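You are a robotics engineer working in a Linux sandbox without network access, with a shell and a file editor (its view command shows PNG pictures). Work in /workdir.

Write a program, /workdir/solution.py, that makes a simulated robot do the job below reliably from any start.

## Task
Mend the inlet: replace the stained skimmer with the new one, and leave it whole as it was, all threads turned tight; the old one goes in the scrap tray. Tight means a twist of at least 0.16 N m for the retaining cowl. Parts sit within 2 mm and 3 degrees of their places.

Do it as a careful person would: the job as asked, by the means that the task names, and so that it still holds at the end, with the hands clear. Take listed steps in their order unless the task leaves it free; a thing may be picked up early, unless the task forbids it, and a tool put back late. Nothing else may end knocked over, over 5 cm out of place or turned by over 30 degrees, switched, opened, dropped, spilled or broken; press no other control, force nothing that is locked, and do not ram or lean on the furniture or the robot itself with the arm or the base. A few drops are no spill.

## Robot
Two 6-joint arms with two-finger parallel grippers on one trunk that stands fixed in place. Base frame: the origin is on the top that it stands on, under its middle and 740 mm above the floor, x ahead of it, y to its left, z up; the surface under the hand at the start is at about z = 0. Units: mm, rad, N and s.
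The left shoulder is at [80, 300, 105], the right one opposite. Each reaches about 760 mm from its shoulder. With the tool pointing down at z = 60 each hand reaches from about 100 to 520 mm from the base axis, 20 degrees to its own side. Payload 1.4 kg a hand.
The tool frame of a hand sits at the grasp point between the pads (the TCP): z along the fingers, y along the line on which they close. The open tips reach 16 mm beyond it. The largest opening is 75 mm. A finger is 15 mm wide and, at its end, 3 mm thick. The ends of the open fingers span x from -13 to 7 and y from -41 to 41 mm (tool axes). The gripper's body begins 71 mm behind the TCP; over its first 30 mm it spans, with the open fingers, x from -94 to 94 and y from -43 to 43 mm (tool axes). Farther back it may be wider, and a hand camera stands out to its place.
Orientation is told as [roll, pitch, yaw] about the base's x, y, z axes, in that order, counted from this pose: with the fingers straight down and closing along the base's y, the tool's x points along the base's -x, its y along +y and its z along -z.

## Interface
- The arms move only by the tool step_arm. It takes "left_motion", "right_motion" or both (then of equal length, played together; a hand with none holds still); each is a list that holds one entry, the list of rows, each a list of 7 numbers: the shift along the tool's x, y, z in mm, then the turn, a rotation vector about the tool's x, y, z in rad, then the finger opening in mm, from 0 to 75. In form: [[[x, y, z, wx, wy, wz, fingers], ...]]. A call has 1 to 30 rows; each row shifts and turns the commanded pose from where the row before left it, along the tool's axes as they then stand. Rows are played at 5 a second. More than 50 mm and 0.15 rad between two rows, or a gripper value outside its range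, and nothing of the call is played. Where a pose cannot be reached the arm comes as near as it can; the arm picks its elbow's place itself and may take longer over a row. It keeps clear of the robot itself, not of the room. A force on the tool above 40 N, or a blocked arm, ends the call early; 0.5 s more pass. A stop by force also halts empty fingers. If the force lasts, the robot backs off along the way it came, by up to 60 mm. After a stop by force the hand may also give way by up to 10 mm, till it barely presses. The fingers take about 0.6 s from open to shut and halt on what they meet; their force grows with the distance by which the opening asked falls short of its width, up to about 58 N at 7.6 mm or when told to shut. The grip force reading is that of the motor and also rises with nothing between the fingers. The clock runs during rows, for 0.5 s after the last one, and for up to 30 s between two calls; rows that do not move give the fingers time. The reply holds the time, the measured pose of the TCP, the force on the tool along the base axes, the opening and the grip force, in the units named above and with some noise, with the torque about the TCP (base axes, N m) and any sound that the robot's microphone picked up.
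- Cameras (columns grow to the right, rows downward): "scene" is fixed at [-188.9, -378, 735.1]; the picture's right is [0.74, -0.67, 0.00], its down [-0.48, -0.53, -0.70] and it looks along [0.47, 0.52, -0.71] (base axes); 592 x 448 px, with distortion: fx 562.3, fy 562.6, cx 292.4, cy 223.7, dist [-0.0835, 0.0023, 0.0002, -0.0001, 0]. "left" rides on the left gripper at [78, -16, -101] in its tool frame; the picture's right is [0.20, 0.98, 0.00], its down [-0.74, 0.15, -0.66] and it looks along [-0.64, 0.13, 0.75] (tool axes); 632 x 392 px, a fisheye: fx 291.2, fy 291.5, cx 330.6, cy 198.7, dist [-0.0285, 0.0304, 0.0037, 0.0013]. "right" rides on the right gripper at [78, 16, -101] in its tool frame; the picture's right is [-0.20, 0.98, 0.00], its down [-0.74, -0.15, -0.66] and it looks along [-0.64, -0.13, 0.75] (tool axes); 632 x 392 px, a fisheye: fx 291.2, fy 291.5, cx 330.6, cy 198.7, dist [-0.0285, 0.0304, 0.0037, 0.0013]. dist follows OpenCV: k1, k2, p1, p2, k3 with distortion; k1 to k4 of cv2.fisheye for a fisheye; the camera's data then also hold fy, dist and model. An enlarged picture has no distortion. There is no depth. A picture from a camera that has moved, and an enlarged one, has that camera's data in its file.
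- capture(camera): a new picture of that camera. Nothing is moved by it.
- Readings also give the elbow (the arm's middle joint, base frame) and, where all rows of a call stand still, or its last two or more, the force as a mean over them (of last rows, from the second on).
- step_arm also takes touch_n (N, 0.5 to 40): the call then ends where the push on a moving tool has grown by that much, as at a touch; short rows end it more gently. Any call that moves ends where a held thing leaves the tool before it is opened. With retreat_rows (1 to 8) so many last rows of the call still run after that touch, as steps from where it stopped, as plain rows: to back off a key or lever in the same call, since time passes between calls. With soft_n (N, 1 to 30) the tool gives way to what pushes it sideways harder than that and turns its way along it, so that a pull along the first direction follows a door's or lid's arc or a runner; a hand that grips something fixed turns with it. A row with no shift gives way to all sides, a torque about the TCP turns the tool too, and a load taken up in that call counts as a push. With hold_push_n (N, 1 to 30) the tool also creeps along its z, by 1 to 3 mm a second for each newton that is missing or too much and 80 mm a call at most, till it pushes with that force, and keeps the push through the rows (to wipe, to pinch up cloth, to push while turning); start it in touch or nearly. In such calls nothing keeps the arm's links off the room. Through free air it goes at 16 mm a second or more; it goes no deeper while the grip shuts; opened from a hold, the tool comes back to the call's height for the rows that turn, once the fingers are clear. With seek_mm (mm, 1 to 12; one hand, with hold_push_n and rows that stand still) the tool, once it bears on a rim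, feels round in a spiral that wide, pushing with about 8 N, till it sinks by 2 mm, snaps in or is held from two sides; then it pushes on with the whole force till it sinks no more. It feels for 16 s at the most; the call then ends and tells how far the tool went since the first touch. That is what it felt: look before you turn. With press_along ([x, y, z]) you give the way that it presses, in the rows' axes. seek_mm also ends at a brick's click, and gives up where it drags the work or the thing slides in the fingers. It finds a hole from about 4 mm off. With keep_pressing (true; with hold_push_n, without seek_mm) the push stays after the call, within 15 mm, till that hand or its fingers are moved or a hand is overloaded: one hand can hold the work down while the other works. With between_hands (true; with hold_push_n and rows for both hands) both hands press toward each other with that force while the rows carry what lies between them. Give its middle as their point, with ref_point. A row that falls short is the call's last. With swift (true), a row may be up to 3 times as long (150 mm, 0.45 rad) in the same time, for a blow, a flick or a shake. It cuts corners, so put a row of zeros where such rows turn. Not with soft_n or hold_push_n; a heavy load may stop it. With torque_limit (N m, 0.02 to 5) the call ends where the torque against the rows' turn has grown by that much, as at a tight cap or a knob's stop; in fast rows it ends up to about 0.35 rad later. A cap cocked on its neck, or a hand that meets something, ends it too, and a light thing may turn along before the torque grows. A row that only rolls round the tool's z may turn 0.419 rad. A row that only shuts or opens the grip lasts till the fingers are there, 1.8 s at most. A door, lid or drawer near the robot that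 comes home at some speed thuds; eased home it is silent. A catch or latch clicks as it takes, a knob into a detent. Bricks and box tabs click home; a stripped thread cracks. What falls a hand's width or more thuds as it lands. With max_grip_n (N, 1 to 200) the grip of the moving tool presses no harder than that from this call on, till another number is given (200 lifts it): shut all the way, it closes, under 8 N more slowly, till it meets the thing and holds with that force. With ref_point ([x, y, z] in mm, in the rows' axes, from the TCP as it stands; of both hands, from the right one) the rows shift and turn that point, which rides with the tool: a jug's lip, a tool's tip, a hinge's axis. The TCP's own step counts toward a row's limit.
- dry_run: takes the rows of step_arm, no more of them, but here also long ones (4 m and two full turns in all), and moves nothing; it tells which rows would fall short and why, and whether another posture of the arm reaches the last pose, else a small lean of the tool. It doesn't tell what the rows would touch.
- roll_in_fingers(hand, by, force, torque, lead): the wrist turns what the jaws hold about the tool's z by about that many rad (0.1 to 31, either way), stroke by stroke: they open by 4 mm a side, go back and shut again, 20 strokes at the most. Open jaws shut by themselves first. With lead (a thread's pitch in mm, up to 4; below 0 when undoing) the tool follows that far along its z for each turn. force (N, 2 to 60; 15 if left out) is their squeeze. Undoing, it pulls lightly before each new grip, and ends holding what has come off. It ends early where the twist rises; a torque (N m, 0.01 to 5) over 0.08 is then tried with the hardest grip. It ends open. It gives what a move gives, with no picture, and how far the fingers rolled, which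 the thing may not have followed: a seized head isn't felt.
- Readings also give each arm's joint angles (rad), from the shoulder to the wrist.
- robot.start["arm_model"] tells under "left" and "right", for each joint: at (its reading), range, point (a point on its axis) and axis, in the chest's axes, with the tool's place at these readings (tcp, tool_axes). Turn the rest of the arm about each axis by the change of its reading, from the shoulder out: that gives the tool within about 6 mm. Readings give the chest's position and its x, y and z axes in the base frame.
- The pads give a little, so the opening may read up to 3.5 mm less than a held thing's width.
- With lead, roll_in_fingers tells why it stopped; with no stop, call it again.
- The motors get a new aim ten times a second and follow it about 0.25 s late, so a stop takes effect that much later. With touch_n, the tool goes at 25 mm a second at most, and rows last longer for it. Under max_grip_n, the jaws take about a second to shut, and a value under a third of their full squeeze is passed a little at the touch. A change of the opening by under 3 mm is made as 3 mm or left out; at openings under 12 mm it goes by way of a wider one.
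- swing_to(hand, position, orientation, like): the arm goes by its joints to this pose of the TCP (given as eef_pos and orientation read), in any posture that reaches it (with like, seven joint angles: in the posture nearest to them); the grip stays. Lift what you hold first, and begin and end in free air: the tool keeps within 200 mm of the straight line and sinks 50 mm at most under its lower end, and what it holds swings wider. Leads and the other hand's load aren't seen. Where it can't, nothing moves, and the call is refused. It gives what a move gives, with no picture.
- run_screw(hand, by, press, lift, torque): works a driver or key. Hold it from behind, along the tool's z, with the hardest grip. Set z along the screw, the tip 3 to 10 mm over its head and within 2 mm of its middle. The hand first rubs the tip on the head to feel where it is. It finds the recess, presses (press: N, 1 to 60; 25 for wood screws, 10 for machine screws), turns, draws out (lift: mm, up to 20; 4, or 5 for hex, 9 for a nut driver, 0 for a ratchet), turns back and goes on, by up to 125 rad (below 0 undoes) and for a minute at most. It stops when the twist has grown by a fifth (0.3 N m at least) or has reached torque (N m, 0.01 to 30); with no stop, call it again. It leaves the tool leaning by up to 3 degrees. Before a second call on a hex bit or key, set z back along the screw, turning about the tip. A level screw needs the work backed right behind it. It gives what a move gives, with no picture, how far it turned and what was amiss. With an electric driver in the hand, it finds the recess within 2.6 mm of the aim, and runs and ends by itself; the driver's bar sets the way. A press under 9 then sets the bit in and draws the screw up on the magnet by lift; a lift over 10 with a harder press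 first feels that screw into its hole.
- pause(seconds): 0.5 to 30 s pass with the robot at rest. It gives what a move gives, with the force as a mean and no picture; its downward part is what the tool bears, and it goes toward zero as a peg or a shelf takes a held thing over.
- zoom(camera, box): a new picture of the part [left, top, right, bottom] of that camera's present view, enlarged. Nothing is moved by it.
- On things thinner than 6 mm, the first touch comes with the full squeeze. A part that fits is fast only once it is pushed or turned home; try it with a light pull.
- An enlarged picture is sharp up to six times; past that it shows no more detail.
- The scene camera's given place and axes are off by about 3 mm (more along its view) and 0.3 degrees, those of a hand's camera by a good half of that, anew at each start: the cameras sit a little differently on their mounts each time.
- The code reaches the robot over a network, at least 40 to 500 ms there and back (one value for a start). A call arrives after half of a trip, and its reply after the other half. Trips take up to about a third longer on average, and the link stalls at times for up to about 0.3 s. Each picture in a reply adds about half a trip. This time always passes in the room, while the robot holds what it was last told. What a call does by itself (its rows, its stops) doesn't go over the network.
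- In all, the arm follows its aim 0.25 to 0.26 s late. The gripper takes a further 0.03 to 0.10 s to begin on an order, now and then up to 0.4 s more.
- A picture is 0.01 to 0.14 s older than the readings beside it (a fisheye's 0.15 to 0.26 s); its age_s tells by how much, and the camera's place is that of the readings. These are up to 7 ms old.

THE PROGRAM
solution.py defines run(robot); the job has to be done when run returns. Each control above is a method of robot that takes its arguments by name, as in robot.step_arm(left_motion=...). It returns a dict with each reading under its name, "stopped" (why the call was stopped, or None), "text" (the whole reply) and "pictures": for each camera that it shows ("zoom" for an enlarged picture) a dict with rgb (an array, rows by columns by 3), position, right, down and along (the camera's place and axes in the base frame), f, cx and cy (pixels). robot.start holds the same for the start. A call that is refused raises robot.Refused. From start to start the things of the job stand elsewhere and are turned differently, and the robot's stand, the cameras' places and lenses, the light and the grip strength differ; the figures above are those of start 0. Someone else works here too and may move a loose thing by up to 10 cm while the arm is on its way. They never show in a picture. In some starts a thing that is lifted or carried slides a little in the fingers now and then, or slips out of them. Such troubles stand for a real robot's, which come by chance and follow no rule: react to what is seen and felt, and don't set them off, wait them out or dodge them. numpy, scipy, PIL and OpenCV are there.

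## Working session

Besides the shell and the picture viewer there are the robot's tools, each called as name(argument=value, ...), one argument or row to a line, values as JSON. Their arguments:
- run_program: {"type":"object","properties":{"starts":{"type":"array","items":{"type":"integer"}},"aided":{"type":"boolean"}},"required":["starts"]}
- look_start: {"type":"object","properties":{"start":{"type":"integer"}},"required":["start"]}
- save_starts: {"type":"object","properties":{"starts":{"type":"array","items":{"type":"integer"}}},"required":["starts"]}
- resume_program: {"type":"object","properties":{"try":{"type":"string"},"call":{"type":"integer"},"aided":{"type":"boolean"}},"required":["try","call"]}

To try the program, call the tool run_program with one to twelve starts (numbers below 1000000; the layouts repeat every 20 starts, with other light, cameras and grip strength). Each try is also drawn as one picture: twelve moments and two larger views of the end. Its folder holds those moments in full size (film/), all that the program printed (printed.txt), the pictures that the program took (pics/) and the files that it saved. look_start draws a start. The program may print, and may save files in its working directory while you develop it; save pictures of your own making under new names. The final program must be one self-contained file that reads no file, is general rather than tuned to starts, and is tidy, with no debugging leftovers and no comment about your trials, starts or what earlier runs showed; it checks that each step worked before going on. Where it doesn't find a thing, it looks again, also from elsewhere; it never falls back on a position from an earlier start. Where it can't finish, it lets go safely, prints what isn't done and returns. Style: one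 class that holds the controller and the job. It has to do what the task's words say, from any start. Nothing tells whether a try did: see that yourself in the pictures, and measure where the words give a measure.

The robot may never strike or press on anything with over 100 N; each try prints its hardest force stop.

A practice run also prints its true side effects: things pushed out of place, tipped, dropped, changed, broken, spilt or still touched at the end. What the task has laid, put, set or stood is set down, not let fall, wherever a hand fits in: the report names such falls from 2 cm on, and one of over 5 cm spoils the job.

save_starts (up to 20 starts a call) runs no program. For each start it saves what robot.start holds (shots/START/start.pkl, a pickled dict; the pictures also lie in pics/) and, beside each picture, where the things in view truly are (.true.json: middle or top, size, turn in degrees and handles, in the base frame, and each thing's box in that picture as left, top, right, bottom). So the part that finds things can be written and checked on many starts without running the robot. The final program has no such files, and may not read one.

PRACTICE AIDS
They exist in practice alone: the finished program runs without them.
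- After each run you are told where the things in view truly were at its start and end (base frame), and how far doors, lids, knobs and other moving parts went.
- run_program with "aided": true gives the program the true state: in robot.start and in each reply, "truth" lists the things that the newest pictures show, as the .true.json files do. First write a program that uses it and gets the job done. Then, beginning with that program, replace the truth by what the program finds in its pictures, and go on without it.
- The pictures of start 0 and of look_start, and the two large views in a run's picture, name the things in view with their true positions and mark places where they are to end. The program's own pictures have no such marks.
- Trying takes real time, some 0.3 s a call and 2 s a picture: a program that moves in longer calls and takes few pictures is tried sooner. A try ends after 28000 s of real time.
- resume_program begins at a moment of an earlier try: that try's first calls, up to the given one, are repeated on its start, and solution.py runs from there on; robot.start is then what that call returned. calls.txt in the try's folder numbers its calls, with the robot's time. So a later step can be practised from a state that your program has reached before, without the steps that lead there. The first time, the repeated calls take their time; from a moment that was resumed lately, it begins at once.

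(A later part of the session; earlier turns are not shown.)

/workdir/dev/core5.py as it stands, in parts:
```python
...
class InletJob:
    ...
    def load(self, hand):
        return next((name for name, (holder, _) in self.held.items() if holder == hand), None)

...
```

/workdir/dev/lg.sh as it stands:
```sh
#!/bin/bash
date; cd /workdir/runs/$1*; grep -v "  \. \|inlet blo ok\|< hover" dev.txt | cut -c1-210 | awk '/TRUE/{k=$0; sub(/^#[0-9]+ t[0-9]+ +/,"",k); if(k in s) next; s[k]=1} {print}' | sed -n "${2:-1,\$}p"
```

```bash
/workdir/dev/lg.sh 027
```

```text
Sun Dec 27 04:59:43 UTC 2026
#143 t266 > lose stained skimmer
#146 t273    TRUE new skimmer [265.0, 184.0, 15.0] tilt 0
#146 t273    TRUE gas cone [145.0, -76.0, 42.0] tilt 0
#146 t273    TRUE retaining cowl [166.0, 12.0, 29.0] tilt 0
#146 t273 > recover
#146 t273 > seek
#146 t273 > hover left [283.56 -46.4   53.14] 0.0
#151 t282   scan stained s 0.68 [[144.0, 51.0, 0.0], [287.0, -78.0, 0.0], [452.0, -112.0, 0.0], [162.0, 34.0, 0.0]]
#151 t282   suspects stained skimmer [[320.0, -126.0, 16.0], [286.0, -79.0, 12.0], [251.0, -114.0, 16.0], [316.0, -172.0, 16.0]]
#153 t282   clues stained skimmer ['0.72 stai [285.0, -79.0, 6.0] t178 az148', '0.71 stai [286.0, -79.0, 5.0] t178 az-65', '0.69 stai [285.0, -79.0, 7.0] t173 az-58']
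#153 t282 > hover right [285.32 -79.11  12.24] 1.3
#158 t300   tri stai [285.0, -79.0, 6.0] t178 az148 | 0.73 stai [286.0, -79.0, 5.0] t178 az3 -> None
#159 t300   tri stai [286.0, -79.0, 5.0] t178 az-65 | 0.73 stai [286.0, -79.0, 5.0] t177 az7 -> None
#160 t300   tri stai [285.0, -79.0, 7.0] t173 az-58 | 0.73 stai [286.0, -79.0, 5.0] t178 az11 -> None
#160 t300   scan stained s 0.74 [[133.0, -64.0, 0.0], [143.0, 56.0, 0.0], [287.0, -78.0, 0.0], [159.0, -77.0, 0.0]]
#160 t300   suspects stained skimmer [[240.0, -116.0, 16.0], [287.0, -68.0, 12.0], [286.0, -80.0, 12.0], [321.0, -123.0, 16.0]]
#162 t300   clues stained skimmer ['0.73 stai [286.0, -79.0, 4.0] t178 az5', '0.64 stai [287.0, -79.0, 5.0] t172 az-19', '0.61 stai [287.0, -78.0, 2.0] t172 az26']
#162 t300 > hover left [193.56 -46.4   53.14] 0.8
#167 t316   tri stai [286.0, -79.0, 4.0] t178 az5 | 0.34 stai [288.0, -80.0, 4.0] t176 az-69 -> stai [286.0, -80.0, 6.0] t178 az-52
#168 t316   tri stai [287.0, -79.0, 5.0] t172 az-19 | 0.18 stai [288.0, -80.0, 6.0] t163 az-12 -> stai [287.0, -80.0, 7.0] t168 az-14
#169 t316   tri stai [287.0, -78.0, 2.0] t172 az26 | 0.33 stai [283.0, -80.0, 11.0] t178 az159 -> stai [286.0, -79.0, 6.0] t176 az39
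#169 t316   FOUND stained s stai [286.0, -80.0, 7.0] t178 az-52 loose
#169 t316    TRUE white spacer ring [145.0, -76.0, 7.0] tilt 0
#169 t316    TRUE sampling cone [145.0, -76.0, 20.0] tilt 0
#169 t316    TRUE beige insulator ring [145.0, -76.0, 25.0] tilt 0
#169 t316    TRUE stained skimmer [286.0, -86.0, 2.0] tilt 180
#169 t316 > take_up stained skimmer right [287. -81.  24.] yaw 98 slant -9
#173 t330 > lose stained skimmer
#175 t334 > unload stained skimmer
#177 t338 > free_place stained skimmer
#177 t338 < free_place [192.5  -90.78   0.  ]
#180 t348   NOTE ['the right forearm leant on something, up to 11 N']
#181 t349   NOTE ['the right forearm leant on something, up to 10 N']
#182 t351   NOTE ['the right forearm leant on something, up to 6 N']
#182 t351 > lose stained skimmer
#183 t352   NOTE ['the right forearm leant on something, up to 9 N']
#184 t355 > seek
#184 t355 > hover right [191.08 -85.58  42.47] -0.0
#187 t361   scan stained s 0.62 [[151.0, -76.0, 0.0], [212.0, -68.0, 0.0], [177.0, 41.0, 0.0], [313.0, -164.0, 4.0]]
#187 t361   suspects stained skimmer [[217.0, -70.0, 12.0], [226.0, -208.0, 16.0], [318.0, -123.0, 16.0], [308.0, -162.0, 16.0], [234.0, -119.0, 16.0]]
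#188 t361   clues stained skimmer ['0.72 stai [215.0, -72.0, 6.0] t178 az46', '0.67 stai [215.0, -72.0, 6.0] t176 az92', '0.60 stai [216.0, -73.0, 3.0] t171 az-56']
#188 t361 > hover right [214.42 -72.18  12.17] 1.3
#192 t368   tri stai [215.0, -72.0, 6.0] t178 az46 | 0.72 stai [213.0, -71.0, 5.0] t179 az36 -> stai [214.0, -72.0, 7.0] t179 az44
#193 t368   tri stai [215.0, -72.0, 6.0] t176 az92 | 0.73 stai [213.0, -71.0, 5.0] t178 az-2 -> stai [214.0, -72.0, 7.0] t178 az64
#194 t368   tri stai [216.0, -73.0, 3.0] t171 az-56 | 0.72 stai [213.0, -71.0, 5.0] t176 az38 -> stai [214.0, -72.0, 7.0] t175 az-34
#194 t368   FOUND stained s stai [214.0, -72.0, 7.0] t179 az44 loose
#194 t368    TRUE beige insulator ring [145.0, -77.0, 25.0] tilt 0
#194 t368    TRUE gas cone [146.0, -77.0, 42.0] tilt 0
#194 t368    TRUE stained skimmer [213.0, -77.0, 2.0] tilt 180
#194 t368 > take_up stained skimmer left [208. -70.  19.] yaw -16 slant -34
#198 t382 > lose stained skimmer
#200 t386 > unload stained skimmer
#202 t389 > free_place stained skimmer
#202 t389 < free_place [171.82 107.44   0.  ]
#204 t397   NOTE ["left hand out of reach, approached as far as the arm can: row 23 (row 23: the arm would meet the robot's body;"]
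#205 t398   NOTE ["left hand out of reach, approached as far as the arm can: row 1 (row 1: the arm would meet the robot's body; s"]
#206 t399   NOTE ["left hand out of reach, approached as far as the arm can: row 1 (row 1: the arm would meet the robot's body; s"]
#206 t399 !! unload RuntimeError('the left hand does not get to [162. 105.  58.]')
#206 t399 !! recover RuntimeError('the left hand does not get to [162. 105.  58.]')
#206 t399 > recover
#206 t399 > unload stained skimmer
#208 t400 > free_place stained skimmer
#208 t400 < free_place [192.33 -66.76   0.  ]
#213 t415 > lose stained skimmer
#215 t419 > seek
#215 t419 > hover left [190.   -67.58  49.12] 0.0
#219 t427   scan stained s 0.71 [[144.0, -68.0, 0.0], [174.0, 56.0, 0.0], [204.0, -53.0, 0.0], [283.0, -7.0, 32.0]]
#219 t427   suspects stained skimmer [[204.0, -38.0, 12.0], [310.0, -219.0, 16.0], [203.0, -55.0, 12.0], [234.0, -116.0, 16.0], [276.0, -219.0, 16.0]]
#220 t427   clues stained skimmer ['0.69 stai [203.0, -44.0, 7.0] t179 az-58', '0.68 stai [204.0, -44.0, 6.0] t177 az-23', '0.66 stai [204.0, -43.0, 5.0] t176 az-45']
#220 t427 > hover left [202.97 -43.86  13.7 ] -1.3
#224 t439   tri stai [203.0, -44.0, 7.0] t179 az-58 | 0.69 stai [203.0, -44.0, 8.0] t178 az-53 -> stai [203.0, -44.0, 8.0] t179 az-54
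#225 t439   tri stai [204.0, -44.0, 6.0] t177 az-23 | 0.68 stai [202.0, -44.0, 6.0] t177 az-98 -> stai [203.0, -44.0, 7.0] t178 az-58
#226 t439   tri stai [204.0, -43.0, 5.0] t176 az-45 | 0.69 stai [202.0, -44.0, 5.0] t177 az148 -> stai [203.0, -44.0, 7.0] t179 az-87
#226 t439   FOUND stained s stai [203.0, -44.0, 7.0] t179 az-54 loose
#226 t439    TRUE white spacer ring [142.0, -79.0, 7.0] tilt 0
#226 t439    TRUE sampling cone [142.0, -79.0, 20.0] tilt 0
#226 t439    TRUE beige insulator ring [142.0, -79.0, 25.0] tilt 0
#226 t439    TRUE gas cone [141.0, -80.0, 42.0] tilt 0
#226 t439    TRUE stained skimmer [204.0, -49.0, 2.0] tilt 180
#226 t439 > take_up stained skimmer right [197. -48.  18.] yaw 36 slant -43
#230 t455 > lose stained skimmer
#232 t459 > unload stained skimmer
#234 t462 > free_place stained skimmer
#234 t462 < free_place [192.84 -67.1    0.  ]
#237 t473   NOTE ['the right forearm leant on something, up to 11 N']
#238 t477   NOTE ['the right forearm leant on something, up to 15 N']
#239 t481   NOTE ['the right forearm leant on something, up to 13 N']
#240 t482   NOTE ["right hand out of reach, approached as far as the arm can: row 1 (row 1: the arm would meet the robot's body; ", 'the right forearm leant on something, up to 13 N']
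#240 t482 > lose stained skimmer
#241 t483   NOTE ['the right forearm leant on something, up to 19 N']
#242 t486   NOTE ['the right forearm leant on something, up to 18 N']
#242 t486 > seek
#242 t486 > hover left [187.07 -63.69  48.46] 0.0
#246 t497   scan stained s 0.67 [[144.0, -64.0, 0.0], [229.0, -72.0, 0.0], [174.0, 55.0, 0.0], [283.0, -8.0, 32.0]]
#246 t497   suspects stained skimmer [[307.0, -219.0, 16.0], [226.0, -73.0, 12.0], [236.0, -69.0, 12.0], [235.0, -120.0, 16.0], [323.0, -131.0, 16.0]]
#248 t497   clues stained skimmer ['0.69 stai [233.0, -73.0, 6.0] t179 az-21', '0.69 stai [233.0, -73.0, 5.0] t178 az76', '0.55 stai [233.0, -73.0, 7.0] t156 az32']
#248 t497 > hover right [232.73 -73.23  12.41] 1.3
#253 t516   tri stai [233.0, -73.0, 6.0] t179 az-21 | 0.73 stai [233.0, -73.0, 5.0] t176 az112 -> stai [233.0, -73.0, 5.0] t178 az102
#254 t516   tri stai [233.0, -73.0, 5.0] t178 az76 | 0.73 stai [233.0, -73.0, 4.0] t177 az97 -> stai [233.0, -73.0, 5.0] t177 az89
#255 t516   tri stai [233.0, -73.0, 7.0] t156 az32 | 0.61 stai [233.0, -73.0, 4.0] t168 az46 -> stai [233.0, -73.0, 5.0] t162 az37
#255 t516   FOUND stained s stai [233.0, -73.0, 7.0] t178 az102 loose
#255 t516    TRUE white spacer ring [142.0, -77.0, 7.0] tilt 0
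#255 t516    TRUE sampling cone [142.0, -77.0, 20.0] tilt 0
#255 t516    TRUE beige insulator ring [142.0, -77.0, 25.0] tilt 0
#255 t516    TRUE gas cone [142.0, -76.0, 42.0] tilt 0
#255 t516    TRUE stained skimmer [233.0, -79.0, 2.0] tilt 180
#255 t516 > take_up stained skimmer right [234. -79.  19.] yaw 102 slant -34
#258 t524 > lose stained skimmer
#260 t528 > lose stained skimmer
#260 t528 !! SLIP RuntimeError('the stained skimmer slipped out of the fingers')
#260 t528 !! recover RuntimeError('the stained skimmer slipped out of the fingers')
#260 t528 > recover
#260 t528 > seek
#260 t528 > hover right [233.26 -74.14  12.45] -0.0
#264 t535   scan stained s 0.61 [[248.0, -82.0, 0.0], [280.0, -5.0, 32.0], [224.0, 108.0, 4.0], [304.0, 126.0, 0.0]]
#264 t535   suspects stained skimmer [[245.0, -81.0, 12.0], [318.0, -123.0, 16.0], [226.0, -211.0, 16.0], [303.0, -219.0, 16.0]]
#265 t535   clues stained skimmer ['0.72 stai [248.0, -77.0, 11.0] t146 az51', '0.48 stai [250.0, -78.0, 7.0] t156 az50', '0.48 stai [249.0, -78.0, 9.0] t162 az-14']
#265 t535 > hover right [245.93 -79.63  16.85] 1.3
#269 t545   tri stai [248.0, -77.0, 11.0] t146 az51 | 0.69 stai [246.0, -75.0, 11.0] t147 az54 -> stai [247.0, -76.0, 13.0] t147 az52
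#270 t545   tri stai [250.0, -78.0, 7.0] t156 az50 | 0.69 stai [246.0, -75.0, 11.0] t148 az54 -> stai [247.0, -76.0, 12.0] t152 az52
#271 t545   tri stai [249.0, -78.0, 9.0] t162 az-14 | 0.42 stai [246.0, -76.0, 13.0] t178 az-25 -> None
#271 t545   FOUND stained s stai [247.0, -76.0, 13.0] t147 az52 loose
#271 t545    TRUE stained skimmer [249.0, -80.0, 10.0] tilt 146
#271 t545 > take_up stained skimmer left [250. -73.  29.] yaw -128 slant -26
#275 t560 > lose stained skimmer
#277 t564 > unload stained skimmer
#279 t567 > free_place stained skimmer
#279 t567 < free_place [191.83 -66.63   0.  ]
#285 t582 > lose stained skimmer
#287 t586 > seek
#287 t586 > hover left [188.73 -65.27  40.37] 0.0
#291 t594   scan stained s 0.69 [[146.0, -60.0, 0.0], [173.0, 55.0, 0.0], [283.0, -8.0, 32.0], [203.0, -56.0, 0.0]]
#291 t594   suspects stained skimmer [[203.0, -47.0, 12.0], [309.0, -221.0, 16.0], [236.0, -117.0, 16.0], [201.0, -57.0, 12.0], [321.0, -110.0, 16.0]]
#292 t594   clues stained skimmer ['0.70 stai [200.0, -50.0, 8.0] t180 az122', '0.69 stai [200.0, -50.0, 7.0] t179 az132', '0.52 stai [200.0, -51.0, 8.0] t161 az31']
#292 t594 > hover left [200.27 -50.53  14.41] -1.3
#296 t607   tri stai [200.0, -50.0, 8.0] t180 az122 | 0.67 stai [200.0, -51.0, 5.0] t176 az-141 -> stai [201.0, -50.0, 7.0] t178 az-148
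#297 t607   tri stai [200.0, -50.0, 7.0] t179 az132 | 0.69 stai [201.0, -50.0, 7.0] t177 az156 -> stai [200.0, -50.0, 7.0] t178 az148
#298 t607   tri stai [200.0, -51.0, 8.0] t161 az31 | 0.64 stai [201.0, -50.0, 9.0] t176 az89 -> None
#298 t607   FOUND stained s stai [200.0, -50.0, 7.0] t178 az148 loose
#298 t607    TRUE white spacer ring [143.0, -75.0, 7.0] tilt 0
#298 t607    TRUE sampling cone [143.0, -74.0, 20.0] tilt 0
#298 t607    TRUE beige insulator ring [143.0, -74.0, 25.0] tilt 0
#298 t607    TRUE gas cone [143.0, -74.0, 42.0] tilt 0
#298 t607    TRUE stained skimmer [201.0, -56.0, 2.0] tilt 180
#298 t607 > take_up stained skimmer right [194. -54.  18.] yaw 28 slant -43
#302 t623 > lose stained skimmer
#304 t627 > unload stained skimmer
#306 t630 > free_place stained skimmer
#306 t630 < free_place [193.5  -66.82   0.  ]
#309 t643   NOTE ['the right forearm leant on something, up to 11 N']
#310 t644   NOTE ['the right forearm leant on something, up to 14 N']
#311 t646   NOTE ['the right forearm leant on something, up to 14 N']
#311 t646 > lose stained skimmer
#312 t647   NOTE ['the right forearm leant on something, up to 15 N']
#313 t650   NOTE ['the right forearm leant on something, up to 12 N']
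#313 t650 > seek
#313 t650 > hover left [190.42 -64.78  41.69] 0.0
#317 t661   scan stained s 0.70 [[147.0, -62.0, 0.0], [229.0, -71.0, 0.0], [174.0, 54.0, 0.0], [283.0, -7.0, 32.0]]
#317 t661   suspects stained skimmer [[228.0, -66.0, 12.0], [307.0, -220.0, 16.0], [234.0, -124.0, 16.0], [272.0, -220.0, 16.0]]
#318 t661   clues stained skimmer ['0.69 stai [225.0, -67.0, 14.0] t180 az-142', '0.69 stai [225.0, -67.0, 15.0] t179 az-163', '0.53 stai [225.0, -67.0, 16.0] t149 az36']
#318 t661 > hover left [225.38 -66.89  20.47] -1.3
#322 t674   tri stai [225.0, -67.0, 14.0] t180 az-142 | 0.68 stai [225.0, -67.0, 15.0] t178 az162 -> stai [225.0, -67.0, 15.0] t179 az171
#323 t674   tri stai [225.0, -67.0, 15.0] t179 az-163 | 0.69 stai [225.0, -67.0, 15.0] t178 az174 -> stai [225.0, -67.0, 15.0] t178 az-178
#324 t674   tri stai [225.0, -67.0, 16.0] t149 az36 | 0.35 stai [225.0, -68.0, 16.0] t165 az49 -> None
#324 t674   FOUND stained s stai [225.0, -67.0, 15.0] t178 az-178 loose
#324 t674    TRUE white spacer ring [144.0, -74.0, 7.0] tilt 0
#324 t674    TRUE sampling cone [144.0, -74.0, 20.0] tilt 0
#324 t674    TRUE beige insulator ring [144.0, -74.0, 25.0] tilt 0
#324 t674    TRUE gas cone [145.0, -74.0, 42.0] tilt 0
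#324 t674    TRUE stained skimmer [226.0, -73.0, 11.0] tilt 180
#324 t674 > take_up stained skimmer right [221. -74.  23.] yaw 62 slant -43
#328 t690 > lose stained skimmer
#331 t695 > unload stained skimmer
#333 t698 > free_place stained skimmer
#333 t698 < free_place [172.97 107.28   0.  ]
#338 t713 > lose stained skimmer
#340 t718 > seek
#340 t718 > hover left [167.84 108.12  22.94] 0.0
#345 t728   scan stained s 0.66 [[144.0, -65.0, 0.0], [187.0, 94.0, 0.0], [185.0, -5.0, 0.0], [219.0, 113.0, 4.0]]
#345 t728   suspects stained skimmer [[143.0, -61.0, 12.0], [193.0, 100.0, 12.0], [185.0, 94.0, 12.0], [314.0, 361.0, 12.0], [234.0, -107.0, 16.0], [318.0, -119.0, 16.0]]
#347 t728   clues stained skimmer ['0.70 stai [189.0, 99.0, 5.0] t179 az1', '0.64 stai [188.0, 99.0, 6.0] t175 az99', '0.61 stai [190.0, 99.0, 2.0] t174 az-45']
#347 t728 > hover left [188.47  98.87  11.98] -1.3
#351 t740   tri stai [189.0, 99.0, 5.0] t179 az1 | 0.70 stai [188.0, 98.0, 5.0] t179 az-2 -> stai [188.0, 99.0, 6.0] t179 az-0
#352 t740   tri stai [188.0, 99.0, 6.0] t175 az99 | 0.70 stai [187.0, 98.0, 6.0] t179 az-51 -> stai [188.0, 99.0, 7.0] t178 az94
#353 t740   tri stai [190.0, 99.0, 2.0] t174 az-45 | 0.69 stai [188.0, 98.0, 6.0] t178 az1 -> stai [188.0, 98.0, 6.0] t176 az-33
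#353 t740   FOUND stained s stai [188.0, 99.0, 7.0] t179 az-0 loose
#353 t740    TRUE stained skimmer [191.0, 93.0, 2.0] tilt 180
#353 t740 > take_up stained skimmer left [180.  99.  18.] yaw -0 slant -43
#356 t750 > lose stained skimmer
#358 t754 > lose stained skimmer
#358 t754 !! SLIP RuntimeError('the stained skimmer slipped out of the fingers')
#358 t754 !! recover RuntimeError('the stained skimmer slipped out of the fingers')
#358 t754 > recover
#358 t754 > seek
#358 t754 > hover left [188.8   98.19  12.87] 0.0
#363 t760   scan stained s 0.67 [[192.0, 76.0, 0.0], [179.0, -1.0, 0.0], [157.0, -87.0, 0.0], [338.0, 133.0, 0.0]]
< truncated lines 198-236 >
...0] t178 az179 -> stai [201.0, -69.0, 7.0] t179 az-172
#424 t885   tri stai [201.0, -69.0, 7.0] t179 az17 | 0.66 stai [200.0, -70.0, 5.0] t175 az-88 -> stai [201.0, -70.0, 7.0] t177 az-80
#424 t885   FOUND stained s stai [201.0, -69.0, 7.0] t179 az-172 loose
#424 t885    TRUE new skimmer [266.0, 184.0, 15.0] tilt 0
#424 t885    TRUE white spacer ring [145.0, -73.0, 7.0] tilt 0
#424 t885    TRUE sampling cone [145.0, -72.0, 20.0] tilt 0
#424 t885    TRUE beige insulator ring [145.0, -72.0, 25.0] tilt 0
#424 t885    TRUE gas cone [145.0, -71.0, 42.0] tilt 0
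#424 t885    TRUE stained skimmer [202.0, -74.0, 2.0] tilt 180
#424 t885 > take_up stained skimmer left [193. -70.  18.] yaw 8 slant -43
#428 t899 > lose stained skimmer
#431 t904 > unload stained skimmer
#433 t907 > free_place stained skimmer
#433 t907 < free_place [172.7  107.04   0.  ]
#434 t915   NOTE ["left hand out of reach, approached as far as the arm can: row 27 (row 27: the arm would meet the robot's body;"]
#435 t916   NOTE ["left hand out of reach, approached as far as the arm can: row 1 (row 1: the arm would meet the robot's body; s"]
#436 t917   NOTE ["left hand out of reach, approached as far as the arm can: row 1 (row 1: the arm would meet the robot's body; s"]
#436 t917 !! unload RuntimeError('the left hand does not get to [161. 104.  58.]')
#436 t917 !! recover RuntimeError('the left hand does not get to [161. 104.  58.]')
#436 t917 > recover
#436 t917 > unload stained skimmer
#438 t918 > free_place stained skimmer
#438 t918 < free_place [192.32 -90.88   0.  ]
#442 t932 > lose stained skimmer
#444 t936 > seek
#444 t936 > hover right [196.91 -92.44  18.02] -0.0
#449 t946   scan stained s 0.59 [[179.0, 40.0, 0.0], [195.0, -97.0, 0.0], [312.0, -164.0, 4.0], [227.0, 111.0, 0.0]]
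#449 t946   suspects stained skimmer [[224.0, -207.0, 16.0], [194.0, -97.0, 12.0], [320.0, -122.0, 16.0], [307.0, -162.0, 16.0], [240.0, -115.0, 16.0]]
#451 t946   clues stained skimmer ['0.72 stai [198.0, -92.0, 4.0] t177 az43', '0.72 stai [197.0, -92.0, 5.0] t176 az25', '0.71 stai [197.0, -92.0, 5.0] t178 az73']
#451 t946 > hover right [197.49 -92.61  10.02] 1.3
#455 t959   tri stai [198.0, -92.0, 4.0] t177 az43 | 0.70 stai [196.0, -91.0, 7.0] t178 az140 -> stai [197.0, -92.0, 7.0] t178 az74
#456 t959   tri stai [197.0, -92.0, 5.0] t176 az25 | 0.71 stai [197.0, -91.0, 5.0] t179 az51 -> stai [197.0, -92.0, 7.0] t178 az30
#457 t959   tri stai [197.0, -92.0, 5.0] t178 az73 | 0.71 stai [197.0, -90.0, 5.0] t177 az67 -> stai [197.0, -92.0, 7.0] t178 az69
#457 t959   FOUND stained s stai [197.0, -92.0, 7.0] t178 az30 loose
#457 t959    TRUE stained skimmer [196.0, -96.0, 2.0] tilt 180
#457 t959 > take_up stained skimmer left [190. -88.  18.] yaw -30 slant -43
#461 t974 > lose stained skimmer
#463 t978 > unload stained skimmer
#464 t982 > lose stained skimmer
#464 t982 !! SLIP RuntimeError('the stained skimmer slipped out of the fingers')
#464 t982 !! unload RuntimeError('the stained skimmer slipped out of the fingers')
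#464 t982 !! recover RuntimeError('the stained skimmer slipped out of the fingers')
#464 t982 > recover
#464 t982 > seek
#464 t982 > hover right [196.6  -92.23  58.37] -0.0
#469 t992   scan stained s 0.59 [[177.0, 42.0, 0.0], [313.0, -164.0, 4.0], [227.0, 111.0, 0.0], [344.0, -139.0, 0.0]]
#469 t992   suspects stained skimmer [[236.0, -114.0, 16.0], [309.0, -162.0, 16.0], [224.0, -206.0, 16.0], [320.0, -122.0, 16.0], [338.0, -137.0, 12.0], [259.0, -218.0, 16.0]]
#475 t992   clues stained skimmer []
#475 t992 > hover right [196.6  -92.23  58.37] 1.3
#478 t1019   scan stained s 0.75 [[142.0, -51.0, 0.0], [-2.0, 17.0, 0.0], [285.0, -9.0, 32.0], [5.0, 42.0, 0.0]]
#478 t1019   suspects stained skimmer [[322.0, -122.0, 16.0], [310.0, -218.0, 16.0], [241.0, -111.0, 16.0], [322.0, -187.0, 16.0]]
#482 t1019   clues stained skimmer []
#482 t1019 > hover right [106.6  -92.23  58.37] -0.8
#485 t1044   scan stained s 0.60 [[157.0, -68.0, 0.0], [185.0, 42.0, 0.0], [313.0, -180.0, 4.0], [341.0, -191.0, 0.0]]
#485 t1044   suspects stained skimmer [[223.0, -214.0, 16.0], [234.0, -114.0, 16.0], [308.0, -178.0, 16.0], [319.0, -122.0, 16.0], [334.0, -189.0, 12.0], [227.0, -180.0, 16.0]]
#491 t1044   clues stained skimmer []
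#491 t1044 > hover right [106.6  -92.23  58.37] 2.4
#494 t1078   scan stained s 0.70 [[136.0, -59.0, 0.0], [286.0, -7.0, 32.0], [-5.0, 57.0, 0.0], [137.0, 57.0, 0.0]]
#494 t1078   suspects stained skimmer [[247.0, -114.0, 16.0]]
#495 t1078   clues stained skimmer []
#495 t1078 > hover left [156.6   -2.23  58.37] 0.0
#497 t1093   NOTE ['heard: thud']
#499 t1093   scan stained s 0.66 [[187.0, 33.0, 0.0], [283.0, -4.0, 32.0], [312.0, -179.0, 4.0], [342.0, -191.0, 0.0]]
#499 t1093   suspects stained skimmer [[307.0, -220.0, 16.0], [223.0, -209.0, 16.0], [306.0, -175.0, 16.0], [234.0, -113.0, 16.0], [336.0, -188.0, 12.0], [319.0, -190.0, 16.0]]
#505 t1093   clues stained skimmer []
#505 t1093 > hover left [156.6   -2.23  58.37] -1.3
#508 t1124   scan stained s 0.62 [[144.0, -68.0, 0.0], [145.0, 7.0, 0.0], [317.0, -177.0, 4.0], [310.0, -233.0, 0.0]]
#508 t1124   suspects stained skimmer [[321.0, -121.0, 16.0], [309.0, -220.0, 16.0], [314.0, -171.0, 16.0], [240.0, -109.0, 16.0], [229.0, -213.0, 16.0]]
#513 t1124   clues stained skimmer []
#513 t1124 > hover right [ 156.6  -182.23   58.37] -0.8
#517 t1152   scan stained s 0.76 [[184.0, 76.0, 0.0], [190.0, 100.0, 0.0], [144.0, -71.0, 0.0], [8.0, 17.0, 0.0]]
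#517 t1152   suspects stained skimmer [[311.0, -224.0, 16.0], [318.0, -121.0, 16.0], [142.0, -75.0, 12.0], [238.0, -113.0, 16.0]]
#521 t1152   clues stained skimmer []
#521 t1152 > hover right [ 156.6  -182.23   58.37] 2.4
#524 t1172   scan stained s 0.59 [[281.0, -14.0, 32.0], [11.0, 39.0, 0.0], [-0.0, 12.0, 0.0], [273.0, 93.0, 0.0]]
#524 t1172   suspects stained skimmer [[319.0, -122.0, 16.0], [144.0, -80.0, 12.0], [311.0, -221.0, 16.0], [242.0, -110.0, 16.0]]
#528 t1172   clues stained skimmer []
#528 t1172 > hover left [ 66.6  -32.23  58.37] 0.0
#532 t1198   scan stained s 0.62 [[153.0, -63.0, 0.0], [187.0, 45.0, 0.0], [283.0, -6.0, 32.0], [312.0, -179.0, 4.0]]
#532 t1198   suspects stained skimmer [[308.0, -222.0, 16.0], [235.0, -115.0, 16.0], [323.0, -126.0, 16.0], [307.0, -176.0, 16.0], [223.0, -203.0, 16.0]]
#537 t1198   clues stained skimmer []
#537 t1198 > hover left [ 66.6  -32.23  58.37] -1.3
#540 t1227   scan stained s 0.59 [[141.0, 25.0, 0.0], [145.0, -68.0, 0.0], [238.0, -113.0, 4.0], [312.0, -223.0, 4.0]]
#540 t1227   suspects stained skimmer [[229.0, -211.0, 16.0], [241.0, -112.0, 16.0], [306.0, -223.0, 16.0], [229.0, -177.0, 16.0]]
#544 t1227   clues stained skimmer []
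#544 t1227 > hover right [  66.6  -152.23   58.37] -0.8
#548 t1253   scan stained s 0.73 [[182.0, 68.0, 0.0], [152.0, -55.0, 0.0], [281.0, -12.0, 32.0], [142.0, -83.0, 0.0]]
#548 t1253   suspects stained skimmer [[311.0, -223.0, 16.0], [318.0, -119.0, 16.0], [234.0, -115.0, 16.0], [141.0, -85.0, 12.0], [219.0, -207.0, 16.0]]
#553 t1253   clues stained skimmer []
#553 t1253 > hover right [  66.6  -152.23   58.37] 2.4
#556 t1274   scan stained s 0.73 [[179.0, 77.0, 0.0], [182.0, 101.0, 0.0], [285.0, -12.0, 32.0], [145.0, -81.0, 0.0]]
#556 t1274   suspects stained skimmer [[312.0, -220.0, 16.0], [240.0, -113.0, 16.0], [324.0, -125.0, 16.0], [145.0, -85.0, 12.0]]
#560 t1274   clues stained skimmer []
#560 t1274 > hover left [226.6   77.77  58.37] 0.0
#564 t1297   scan stained s 0.51 [[310.0, -171.0, 4.0], [309.0, -220.0, 4.0], [345.0, -183.0, 0.0], [317.0, -124.0, 4.0]]
#564 t1297   suspects stained skimmer [[306.0, -165.0, 16.0], [317.0, -116.0, 16.0], [305.0, -213.0, 16.0], [341.0, -178.0, 12.0], [237.0, -105.0, 16.0], [225.0, -197.0, 16.0]]
#570 t1297   clues stained skimmer []
#570 t1297 > hover left [226.6   77.77  58.37] -1.3
#573 t1321   scan stained s 0.57 [[137.0, -65.0, 0.0], [310.0, -174.0, 4.0], [155.0, -20.0, 0.0], [261.0, -87.0, 0.0]]
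#573 t1321   suspects stained skimmer [[139.0, -60.0, 12.0], [150.0, -59.0, 12.0], [307.0, -166.0, 16.0], [315.0, -113.0, 16.0], [238.0, -98.0, 16.0], [249.0, -49.0, 44.0], [281.0, -105.0, 16.0]]
#580 t1321   clues stained skimmer []
#580 t1321 > hover right [ 226.6  -262.23   58.37] -0.8
#584 t1347   scan stained s 0.62 [[280.0, -15.0, 32.0], [310.0, -171.0, 4.0], [304.0, 41.0, 0.0], [256.0, -54.0, 32.0]]
#584 t1347   suspects stained skimmer [[317.0, -121.0, 16.0], [306.0, -172.0, 16.0], [309.0, -225.0, 16.0], [240.0, -114.0, 16.0], [225.0, -213.0, 16.0]]
#589 t1347   clues stained skimmer []
#589 t1347 > hover right [ 226.6  -262.23   58.37] 2.4
#592 t1365   scan stained s 0.82 [[168.0, 89.0, 0.0], [145.0, -70.0, 0.0], [261.0, 97.0, 0.0], [259.0, 36.0, 32.0]]
#592 t1365   suspects stained skimmer [[145.0, -85.0, 12.0], [146.0, -75.0, 12.0], [244.0, -116.0, 16.0], [321.0, -135.0, 16.0], [310.0, -223.0, 16.0]]
#597 t1365   clues stained skimmer []
#597 t1365 !! recover RuntimeError('the stained skimmer cannot be got at')
#597 t1365 > recover
#597 t1365 > seek
#597 t1365 > hover right [196.6  -92.23  58.37] -0.0
#600 t1386   scan stained s 0.61 [[179.0, 41.0, 0.0], [150.0, -67.0, 0.0], [312.0, -163.0, 4.0], [225.0, 111.0, 0.0]]
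#600 t1386   suspects stained skimmer [[224.0, -206.0, 16.0], [235.0, -114.0, 16.0], [307.0, -160.0, 16.0], [320.0, -122.0, 16.0], [255.0, -218.0, 16.0]]
#605 t1386   clues stained skimmer []
#605 t1386 > hover right [196.6  -92.23  58.37] 1.3
#608 t1405   scan stained s 0.73 [[141.0, -51.0, 0.0], [285.0, -9.0, 32.0], [-0.0, 21.0, 0.0], [145.0, -84.0, 0.0]]
#608 t1405   suspects stained skimmer [[322.0, -122.0, 16.0], [310.0, -218.0, 16.0], [241.0, -111.0, 16.0], [276.0, -114.0, 16.0]]
#612 t1405   clues stained skimmer []
#612 t1405 > hover right [106.6  -92.23  58.37] -0.8
#615 t1425   scan stained s 0.57 [[155.0, -68.0, 0.0], [189.0, 39.0, 0.0], [312.0, -177.0, 4.0], [341.0, -195.0, 0.0]]
#615 t1425   suspects stained skimmer [[223.0, -214.0, 16.0], [234.0, -114.0, 16.0], [306.0, -174.0, 16.0], [319.0, -122.0, 16.0], [335.0, -192.0, 12.0], [227.0, -179.0, 16.0]]
#621 t1425   clues stained skimmer []
#621 t1425 > hover right [106.6  -92.23  58.37] 2.4
#624 t1453   scan stained s 0.71 [[134.0, -51.0, 0.0], [-3.0, 55.0, 0.0], [286.0, -9.0, 32.0], [-0.0, 23.0, 0.0]]
#624 t1453   suspects stained skimmer [[247.0, -114.0, 16.0], [281.0, -106.0, 16.0]]
#626 t1453   clues stained skimmer []
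#626 t1453 > hover left [156.6   -2.23  58.37] 0.0
#630 t1471   scan stained s 0.62 [[187.0, 33.0, 0.0], [281.0, -4.0, 32.0], [312.0, -180.0, 4.0], [341.0, -191.0, 0.0]]
#630 t1471   suspects stained skimmer [[307.0, -220.0, 16.0], [223.0, -209.0, 16.0], [306.0, -177.0, 16.0], [231.0, -113.0, 16.0], [335.0, -188.0, 12.0], [319.0, -189.0, 16.0]]
#636 t1471   clues stained skimmer []
#636 t1471 > hover left [156.6   -2.23  58.37] -1.3
#639 t1501   scan stained s 0.60 [[144.0, -67.0, 0.0], [145.0, 10.0, 0.0], [318.0, -171.0, 4.0], [321.0, -126.0, 4.0]]
#639 t1501   suspects stained skimmer [[321.0, -117.0, 16.0], [309.0, -217.0, 16.0], [316.0, -165.0, 16.0], [240.0, -105.0, 16.0], [229.0, -209.0, 16.0]]
#644 t1501   clues stained skimmer []
#644 t1501 > hover right [ 156.6  -182.23   58.37] -0.8
#648 t1527   scan stained s 0.77 [[185.0, 77.0, 0.0], [145.0, -71.0, 0.0], [166.0, 61.0, 0.0], [6.0, 15.0, 0.0]]
#648 t1527   suspects stained skimmer [[318.0, -121.0, 16.0], [144.0, -75.0, 12.0], [311.0, -220.0, 16.0], [238.0, -113.0, 16.0]]
#652 t1527   clues stained skimmer []
#652 t1527 > hover right [ 156.6  -182.23   58.37] 2.4
#655 t1546   scan stained s 0.62 [[281.0, -12.0, 32.0], [5.0, 13.0, 0.0], [11.0, 37.0, 0.0], [273.0, 93.0, 0.0]]
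#655 t1546   suspects stained skimmer [[319.0, -122.0, 16.0], [144.0, -80.0, 12.0], [311.0, -221.0, 16.0], [239.0, -114.0, 16.0]]
#659 t1546   clues stained skimmer []
#659 t1546 > hover left [ 66.6  -32.23  58.37] 0.0
#663 t1570   scan stained s 0.64 [[182.0, 49.0, 0.0], [283.0, -6.0, 32.0], [152.0, -63.0, 0.0], [312.0, -180.0, 4.0]]
#663 t1570   suspects stained skimmer [[308.0, -219.0, 16.0], [235.0, -115.0, 16.0], [319.0, -126.0, 16.0], [307.0, -178.0, 16.0], [227.0, -207.0, 16.0]]
#668 t1570   clues stained skimmer []
#668 t1570 > hover left [ 66.6  -32.23  58.37] -1.3
#671 t1598   scan stained s 0.59 [[141.0, 23.0, 0.0], [144.0, -68.0, 0.0], [313.0, -227.0, 0.0], [-7.0, -14.0, 0.0]]
#671 t1598   suspects stained skimmer [[229.0, -211.0, 16.0], [241.0, -111.0, 16.0], [310.0, -217.0, 16.0], [229.0, -177.0, 16.0]]
#675 t1598   clues stained skimmer []
#675 t1598 > hover right [  66.6  -152.23   58.37] -0.8
#679 t1617   scan stained s 0.73 [[184.0, 66.0, 0.0], [152.0, -55.0, 0.0], [144.0, -83.0, 0.0], [273.0, -25.0, 32.0]]
#679 t1617   suspects stained skimmer [[311.0, -223.0, 16.0], [322.0, -123.0, 16.0], [234.0, -115.0, 16.0], [223.0, -207.0, 16.0]]
#683 t1617   clues stained skimmer []
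#683 t1617 > hover right [  66.6  -152.23   58.37] 2.4
#686 t1631   scan stained s 0.71 [[177.0, 77.0, 0.0], [184.0, 101.0, 0.0], [283.0, -12.0, 32.0], [149.0, -81.0, 0.0]]
#686 t1631   suspects stained skimmer [[312.0, -220.0, 16.0], [240.0, -113.0, 16.0], [144.0, -84.0, 12.0], [324.0, -125.0, 16.0]]
#690 t1631   clues stained skimmer []
#690 t1631 > hover left [226.6   77.77  58.37] 0.0
#694 t1647   scan stained s 0.51 [[312.0, -177.0, 4.0], [309.0, -223.0, 4.0], [315.0, -151.0, 4.0], [345.0, -187.0, 0.0]]
#694 t1647   suspects stained skimmer [[308.0, -171.0, 16.0], [317.0, -120.0, 16.0], [305.0, -217.0, 16.0], [311.0, -146.0, 16.0], [237.0, -109.0, 16.0], [341.0, -181.0, 12.0], [225.0, -197.0, 16.0]]
#701 t1647   clues stained skimmer []
#701 t1647 > hover left [226.6   77.77  58.37] -1.3
#704 t1668   scan stained s 0.57 [[136.0, -67.0, 0.0], [313.0, -167.0, 4.0], [153.0, -20.0, 0.0], [-0.0, -20.0, 0.0]]
#704 t1668   suspects stained skimmer [[137.0, -61.0, 12.0], [150.0, -59.0, 12.0], [310.0, -160.0, 16.0], [315.0, -113.0, 16.0], [242.0, -98.0, 16.0], [281.0, -105.0, 16.0]]
#710 t1668   clues stained skimmer []
#710 t1668 > hover right [ 226.6  -262.23   58.37] -0.8
#714 t1691   scan stained s 0.64 [[280.0, -15.0, 32.0], [312.0, -169.0, 4.0], [304.0, 41.0, 0.0], [254.0, -55.0, 32.0]]
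#714 t1691   suspects stained skimmer [[317.0, -121.0, 16.0], [308.0, -171.0, 16.0], [309.0, -225.0, 16.0], [240.0, -114.0, 16.0], [225.0, -213.0, 16.0]]
#719 t1691   clues stained skimmer []
#719 t1691 > hover right [ 226.6  -262.23   58.37] 2.4
#722 t1712   scan stained s 0.82 [[166.0, 89.0, 0.0], [144.0, -70.0, 0.0], [259.0, 95.0, 0.0], [288.0, 103.0, 0.0]]
#722 t1712   suspects stained skimmer [[145.0, -85.0, 12.0], [144.0, -75.0, 12.0], [241.0, -112.0, 16.0], [317.0, -135.0, 16.0], [310.0, -223.0, 16.0]]
#727 t1712   clues stained skimmer []
#727 t1712 !! recover RuntimeError('the stained skimmer cannot be got at')
#727 t1712    TRUE stained skimmer [221.0, 211.0, 23.0] tilt 90
#727 t1712 > let_go
#728 t1731 real 2335 cpu 736
```

```bash
cd /workdir/runs/027_start40; for r in '/^#17[3-9] \|^#18[0-3] /' '/^#32[7-9] \|^#33[0-9] /' '/^#35[5-8] /' '/^#44[0-3] /' '/^#46[0-4] /'; do sed -n "${r}p" dev.txt | grep "  \. " | cut -c1-150; echo; done; cd /workdir/dev; python3 - <<'E'
import pickle,numpy as np
st,log=pickle.load(open('/workdir/runs/027_start40/log.pkl','rb'))
for i,(k,a,r) in enumerate(log):
    n=141+i+1
    if n in (175,176,179,182,183,330,331,335,336,337,338,339,340,356,357,358,431,441,442,443,444,463,464):
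        print(n,[(t['centre'],t['tilt']) for t in r.get('truth',[]) if t['name']=='stained skimmer' and 'centre' in t],end='; ')
a=st['arm_model']['left']; print(np.array(a['point']).round(),np.array(a['tcp']).round(),np.array(a['range']).round(2))
E
```

```text
#173 t330   . 5 rows touch_n=13.6 r [287.  -80.3  39.2] [ 0.1 -8.5 97.8] F [-0.6, -0.7, -0.1] -0.01 w 53.8 0.1 q0.96
#174 t332   . 7 rows touch_n=13.6 r [285.9 -81.2  23.3] [ 0.1 -8.5 97.8] F [-0.3, -0.2, -0.3] 0.03 w 53.8 0.1 q0.90
#175 t334   . 6 rows max_grip=200 r [286.4 -80.2  23.1] [ 0.1 -8.6 97.8] F [0.2, -0.9, 0.0] 0.01 w 36.1 58.0 q0.89
#176 t338   . 15 rows touch_n=13.6 r [286.4 -81.9  74.3] [ 0.4 -8.4 97.7] F [-0.1, 0.4, -1.9] 0.02 w 36.1 58.4 q1.10
#178 t343   . 12 rows  r [180.7 -86.9  90.6] [ -0.5  42.6 160.6] F [0.5, -0.3, -0.1] -0.01 w 36.1 58.3 q1.23
#179 t345   . 7 rows touch_n=13.6 r [181.1 -87.9  57.3] [  0.1  43.  160.8] F [-0.4, 0.1, -0.1] -0.03 w 36.1 57.6 q1.10
#180 t348   . 16 rows touch_n=5 r [182.6 -84.9  50. ] [ -1.2  43.  159.6] F [-0.2, 0.3, 2.0] 0.01 w 36.1 58.1 q1.06
#181 t349   . 12 rows touch_n=5 r [184.4 -84.   50.3] [ -1.5  43.4 160.1] F [0.6, -0.7, 0.7] -0.04 w 36.1 59.1 q1.04
#182 t351   . 6 rows hold_pus=5 r [184.5 -84.1  49.8] [ -1.3  43.5 160.3] F [-1.0, 0.7, 5.4] 0.01 w 36.1 57.9 q1.04
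#183 t352   . 4 rows max_grip=200 r [184.7 -83.6  48.1] [ -1.8  43.5 159.9] F [1.0, -0.3, 0.5] 0.01 w 54.1 0.2 q1.03

#327 t688   . 4 rows  r [222.5 -73.2  64.2] [ -0.2 -42.9  62.7] F [0.4, -0.7, 0.1] -0.02 w 53.8 0.2 q0.34
#328 t690   . 5 rows touch_n=13.6 r [221.4 -74.2  38.7] [  0.1 -43.3  62.4] F [-0.9, -0.4, 0.4] -0.02 w 53.8 0.0 q0.21
#329 t692   . 7 rows touch_n=13.6 r [220.3 -73.7  21.9] [  0.3 -42.7  62.4] F [-0.1, 1.0, 0.5] -0.01 w 53.8 0.0 q0.13
#330 t693   . 2 rows touch_n=13.6 r [221.2 -74.3  22.3] [  0.2 -43.1  62.5] F [-0.3, 0.1, -0.6] 0.01 w 53.8 0.1 q0.12
#331 t695   . 6 rows max_grip=200 r [221.3 -73.3  22.9] [  0.1 -43.1  62.6] F [-0.3, 0.8, 0.1] 0.03 w 37.0 57.3 q0.12
#332 t698   . 12 rows touch_n=13.6 r [221.2 -74.1  64.6] [  0.2 -42.8  62.6] F [-0.6, -0.4, -2.4] 0.01 w 37.0 58.0 q0.35
#334 t705   . 21 rows  r [165.9 106.2  70.5] [ -0.3  42.5 177.2] F [0.6, -0.3, -1.3] -0.01 w 37.0 57.9 q1.17
#335 t706   . 4 rows touch_n=13.6 r [166.4 108.6  58.6] [  0.1  43.  177.7] F [-0.5, -0.7, -0.2] 0.0 w 37.0 57.1 q1.13
#336 t710   . 17 rows touch_n=5 r [167.5 107.9  31.6] [  0.1  43.8 177.8] F [-0.8, -1.1, -0.7] 0.0 w 37.0 57.5 q1.04
#337 t712   . 3 rows touch_n=5 r [167. 108.  32.] [ -0.1  43.8 177.8] F [-0.1, -1.5, -0.3] 0.01 w 37.0 57.8 q1.03
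#338 t713   . 6 rows hold_pus=5 r [167.6 107.8  31. ] [ -0.2  43.8 177.7] F [-0.9, -1.5, 2.8] 0.1 w 37.0 58.0 q1.03
#339 t715   . 4 rows max_grip=200 r [168.1 105.2  31.9] [  1.3  43.8 179. ] F [-1.7, -1.9, 5.9] 0.3 w 53.8 0.0 q1.04

#355 t748   . 4 rows  l [180.6  99.5  58.5] [ -0.2 -43.    0.1] F [0.7, 0.7, 0.7] 0.02 w 54.0 0.1 q0.83
#356 t750   . 5 rows touch_n=13.4 l [180.5  98.2  33.2] [  0.2 -43.2  -0.1] F [0.4, -0.3, 0.6] -0.01 w 54.0 0.1 q0.71
#357 t752   . 7 rows touch_n=13.4 l [180.9  97.7  18.8] [  0.1 -43.2  -0.1] F [-1.5, 0.6, 5.7] -0.06 w 53.9 0.0 q0.64
#358 t754   . 6 rows max_grip=200 l [182.   97.3  18.5] [ -0.4 -43.1   0. ] F [-0.6, 0.4, 1.3] 0.02 w 19.1 58.2 q0.62

#440 t930   . 17 rows touch_n=5 l [198.6 -90.9  31.2] [-0.1 17.2 -2.4] F [-0.5, 0.5, -0.7] 0.0 w 36.8 57.4 q1.38
#441 t930   . 1 rows touch_n=5 l [199.1 -92.1  29.9] [-0.1 17.2 -2.4] F [-0.5, 1.4, -0.6] -0.05 w 36.8 57.4 q1.38
#442 t932   . 6 rows hold_pus=5 l [197.9 -92.6  28.3] [-0.5 17.7 -2.6] F [-1.0, 0.7, 2.1] -0.01 w 36.8 57.7 q1.37
#443 t934   . 4 rows max_grip=200 l [197.6 -92.4  27.2] [-0.4 17.7 -2.5] F [-0.5, 0.2, 0.7] 0.0 w 53.8 0.1 q1.37

#460 t973   . 4 rows  l [189.3 -87.7  59.6] [  0.  -43.2 -29.9] F [-0.2, 0.3, -1.1] -0.01 w 53.8 0.0 q0.43
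#461 t974   . 5 rows touch_n=13.4 l [190.9 -87.6  32.4] [  0.  -43.1 -29.4] F [0.2, -0.3, 0.5] -0.03 w 53.8 0.1 q0.33
#462 t976   . 6 rows touch_n=13.4 l [190.5 -88.2  18.7] [  0.1 -43.1 -29.5] F [-1.4, 2.6, 6.7] -0.09 w 53.8 0.0 q0.28
#463 t978   . 6 rows max_grip=200 l [190.6 -90.6  18.6] [ -0.2 -43.2 -29.3] F [-0.3, 0.1, 3.4] -0.03 w 26.4 58.0 q0.27
#464 t982   . 14 rows touch_n=13.4 l [190.7 -88.7  63.7] [  0.8 -42.6 -30.1] F [-0.6, -0.3, -1.0] 0.01 w 18.6 58.1 q0.47

175 [([289.0, -85.0, 12.0], 155)]; 176 [([289.0, -86.0, 63.0], 156)]; 179 [([187.0, -92.0, 46.0], 123)]; 182 [([192.0, -89.0, 39.0], 122)]; 183 [([213.0, -77.0, 2.0], 180)]; 330 [([226.0, -73.0, 11.0], 180)]; 331 [([225.0, -73.0, 11.0], 180)]; 335 [([182.0, 104.0, 46.0], 94)]; 336 [([184.0, 103.0, 19.0], 93)]; 337 [([184.0, 103.0, 19.0], 93)]; 338 [([184.0, 103.0, 19.0], 93)]; 339 [([191.0, 93.0, 2.0], 180)]; 340 [([191.0, 93.0, 2.0], 180)]; 356 [([191.0, 93.0, 2.0], 180)]; 357 [([191.0, 93.0, 2.0], 180)]; 358 [([192.0, 92.0, 40.0], 88)]; 431 [([204.0, -76.0, 11.0], 180)]; 441 [([198.0, -98.0, 17.0], 120)]; 442 [([198.0, -98.0, 16.0], 119)]; 443 [([196.0, -96.0, 2.0], 180)]; 444 [([196.0, -96.0, 2.0], 180)]; 463 [([193.0, -103.0, 34.0], 118)]; 464 [([195.0, -98.0, 88.0], 88)]; [[ 60. 300. -41.]
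 [ 80. 300.   0.]
 [ 80. 300.   0.]
 [191. 299. 239.]
 [442. 298. 267.]
 [482. 298. 193.]
 [442. 298. 157.]] [399. 298.  26.] [[-2.58  3.02]
 [-1.54  2.06]
 [ 0.    0.  ]
 [ 0.03  3.05]
 [-1.54  1.54]
 [ 0.03  3.11]
 [-2.06  2.06]]
```

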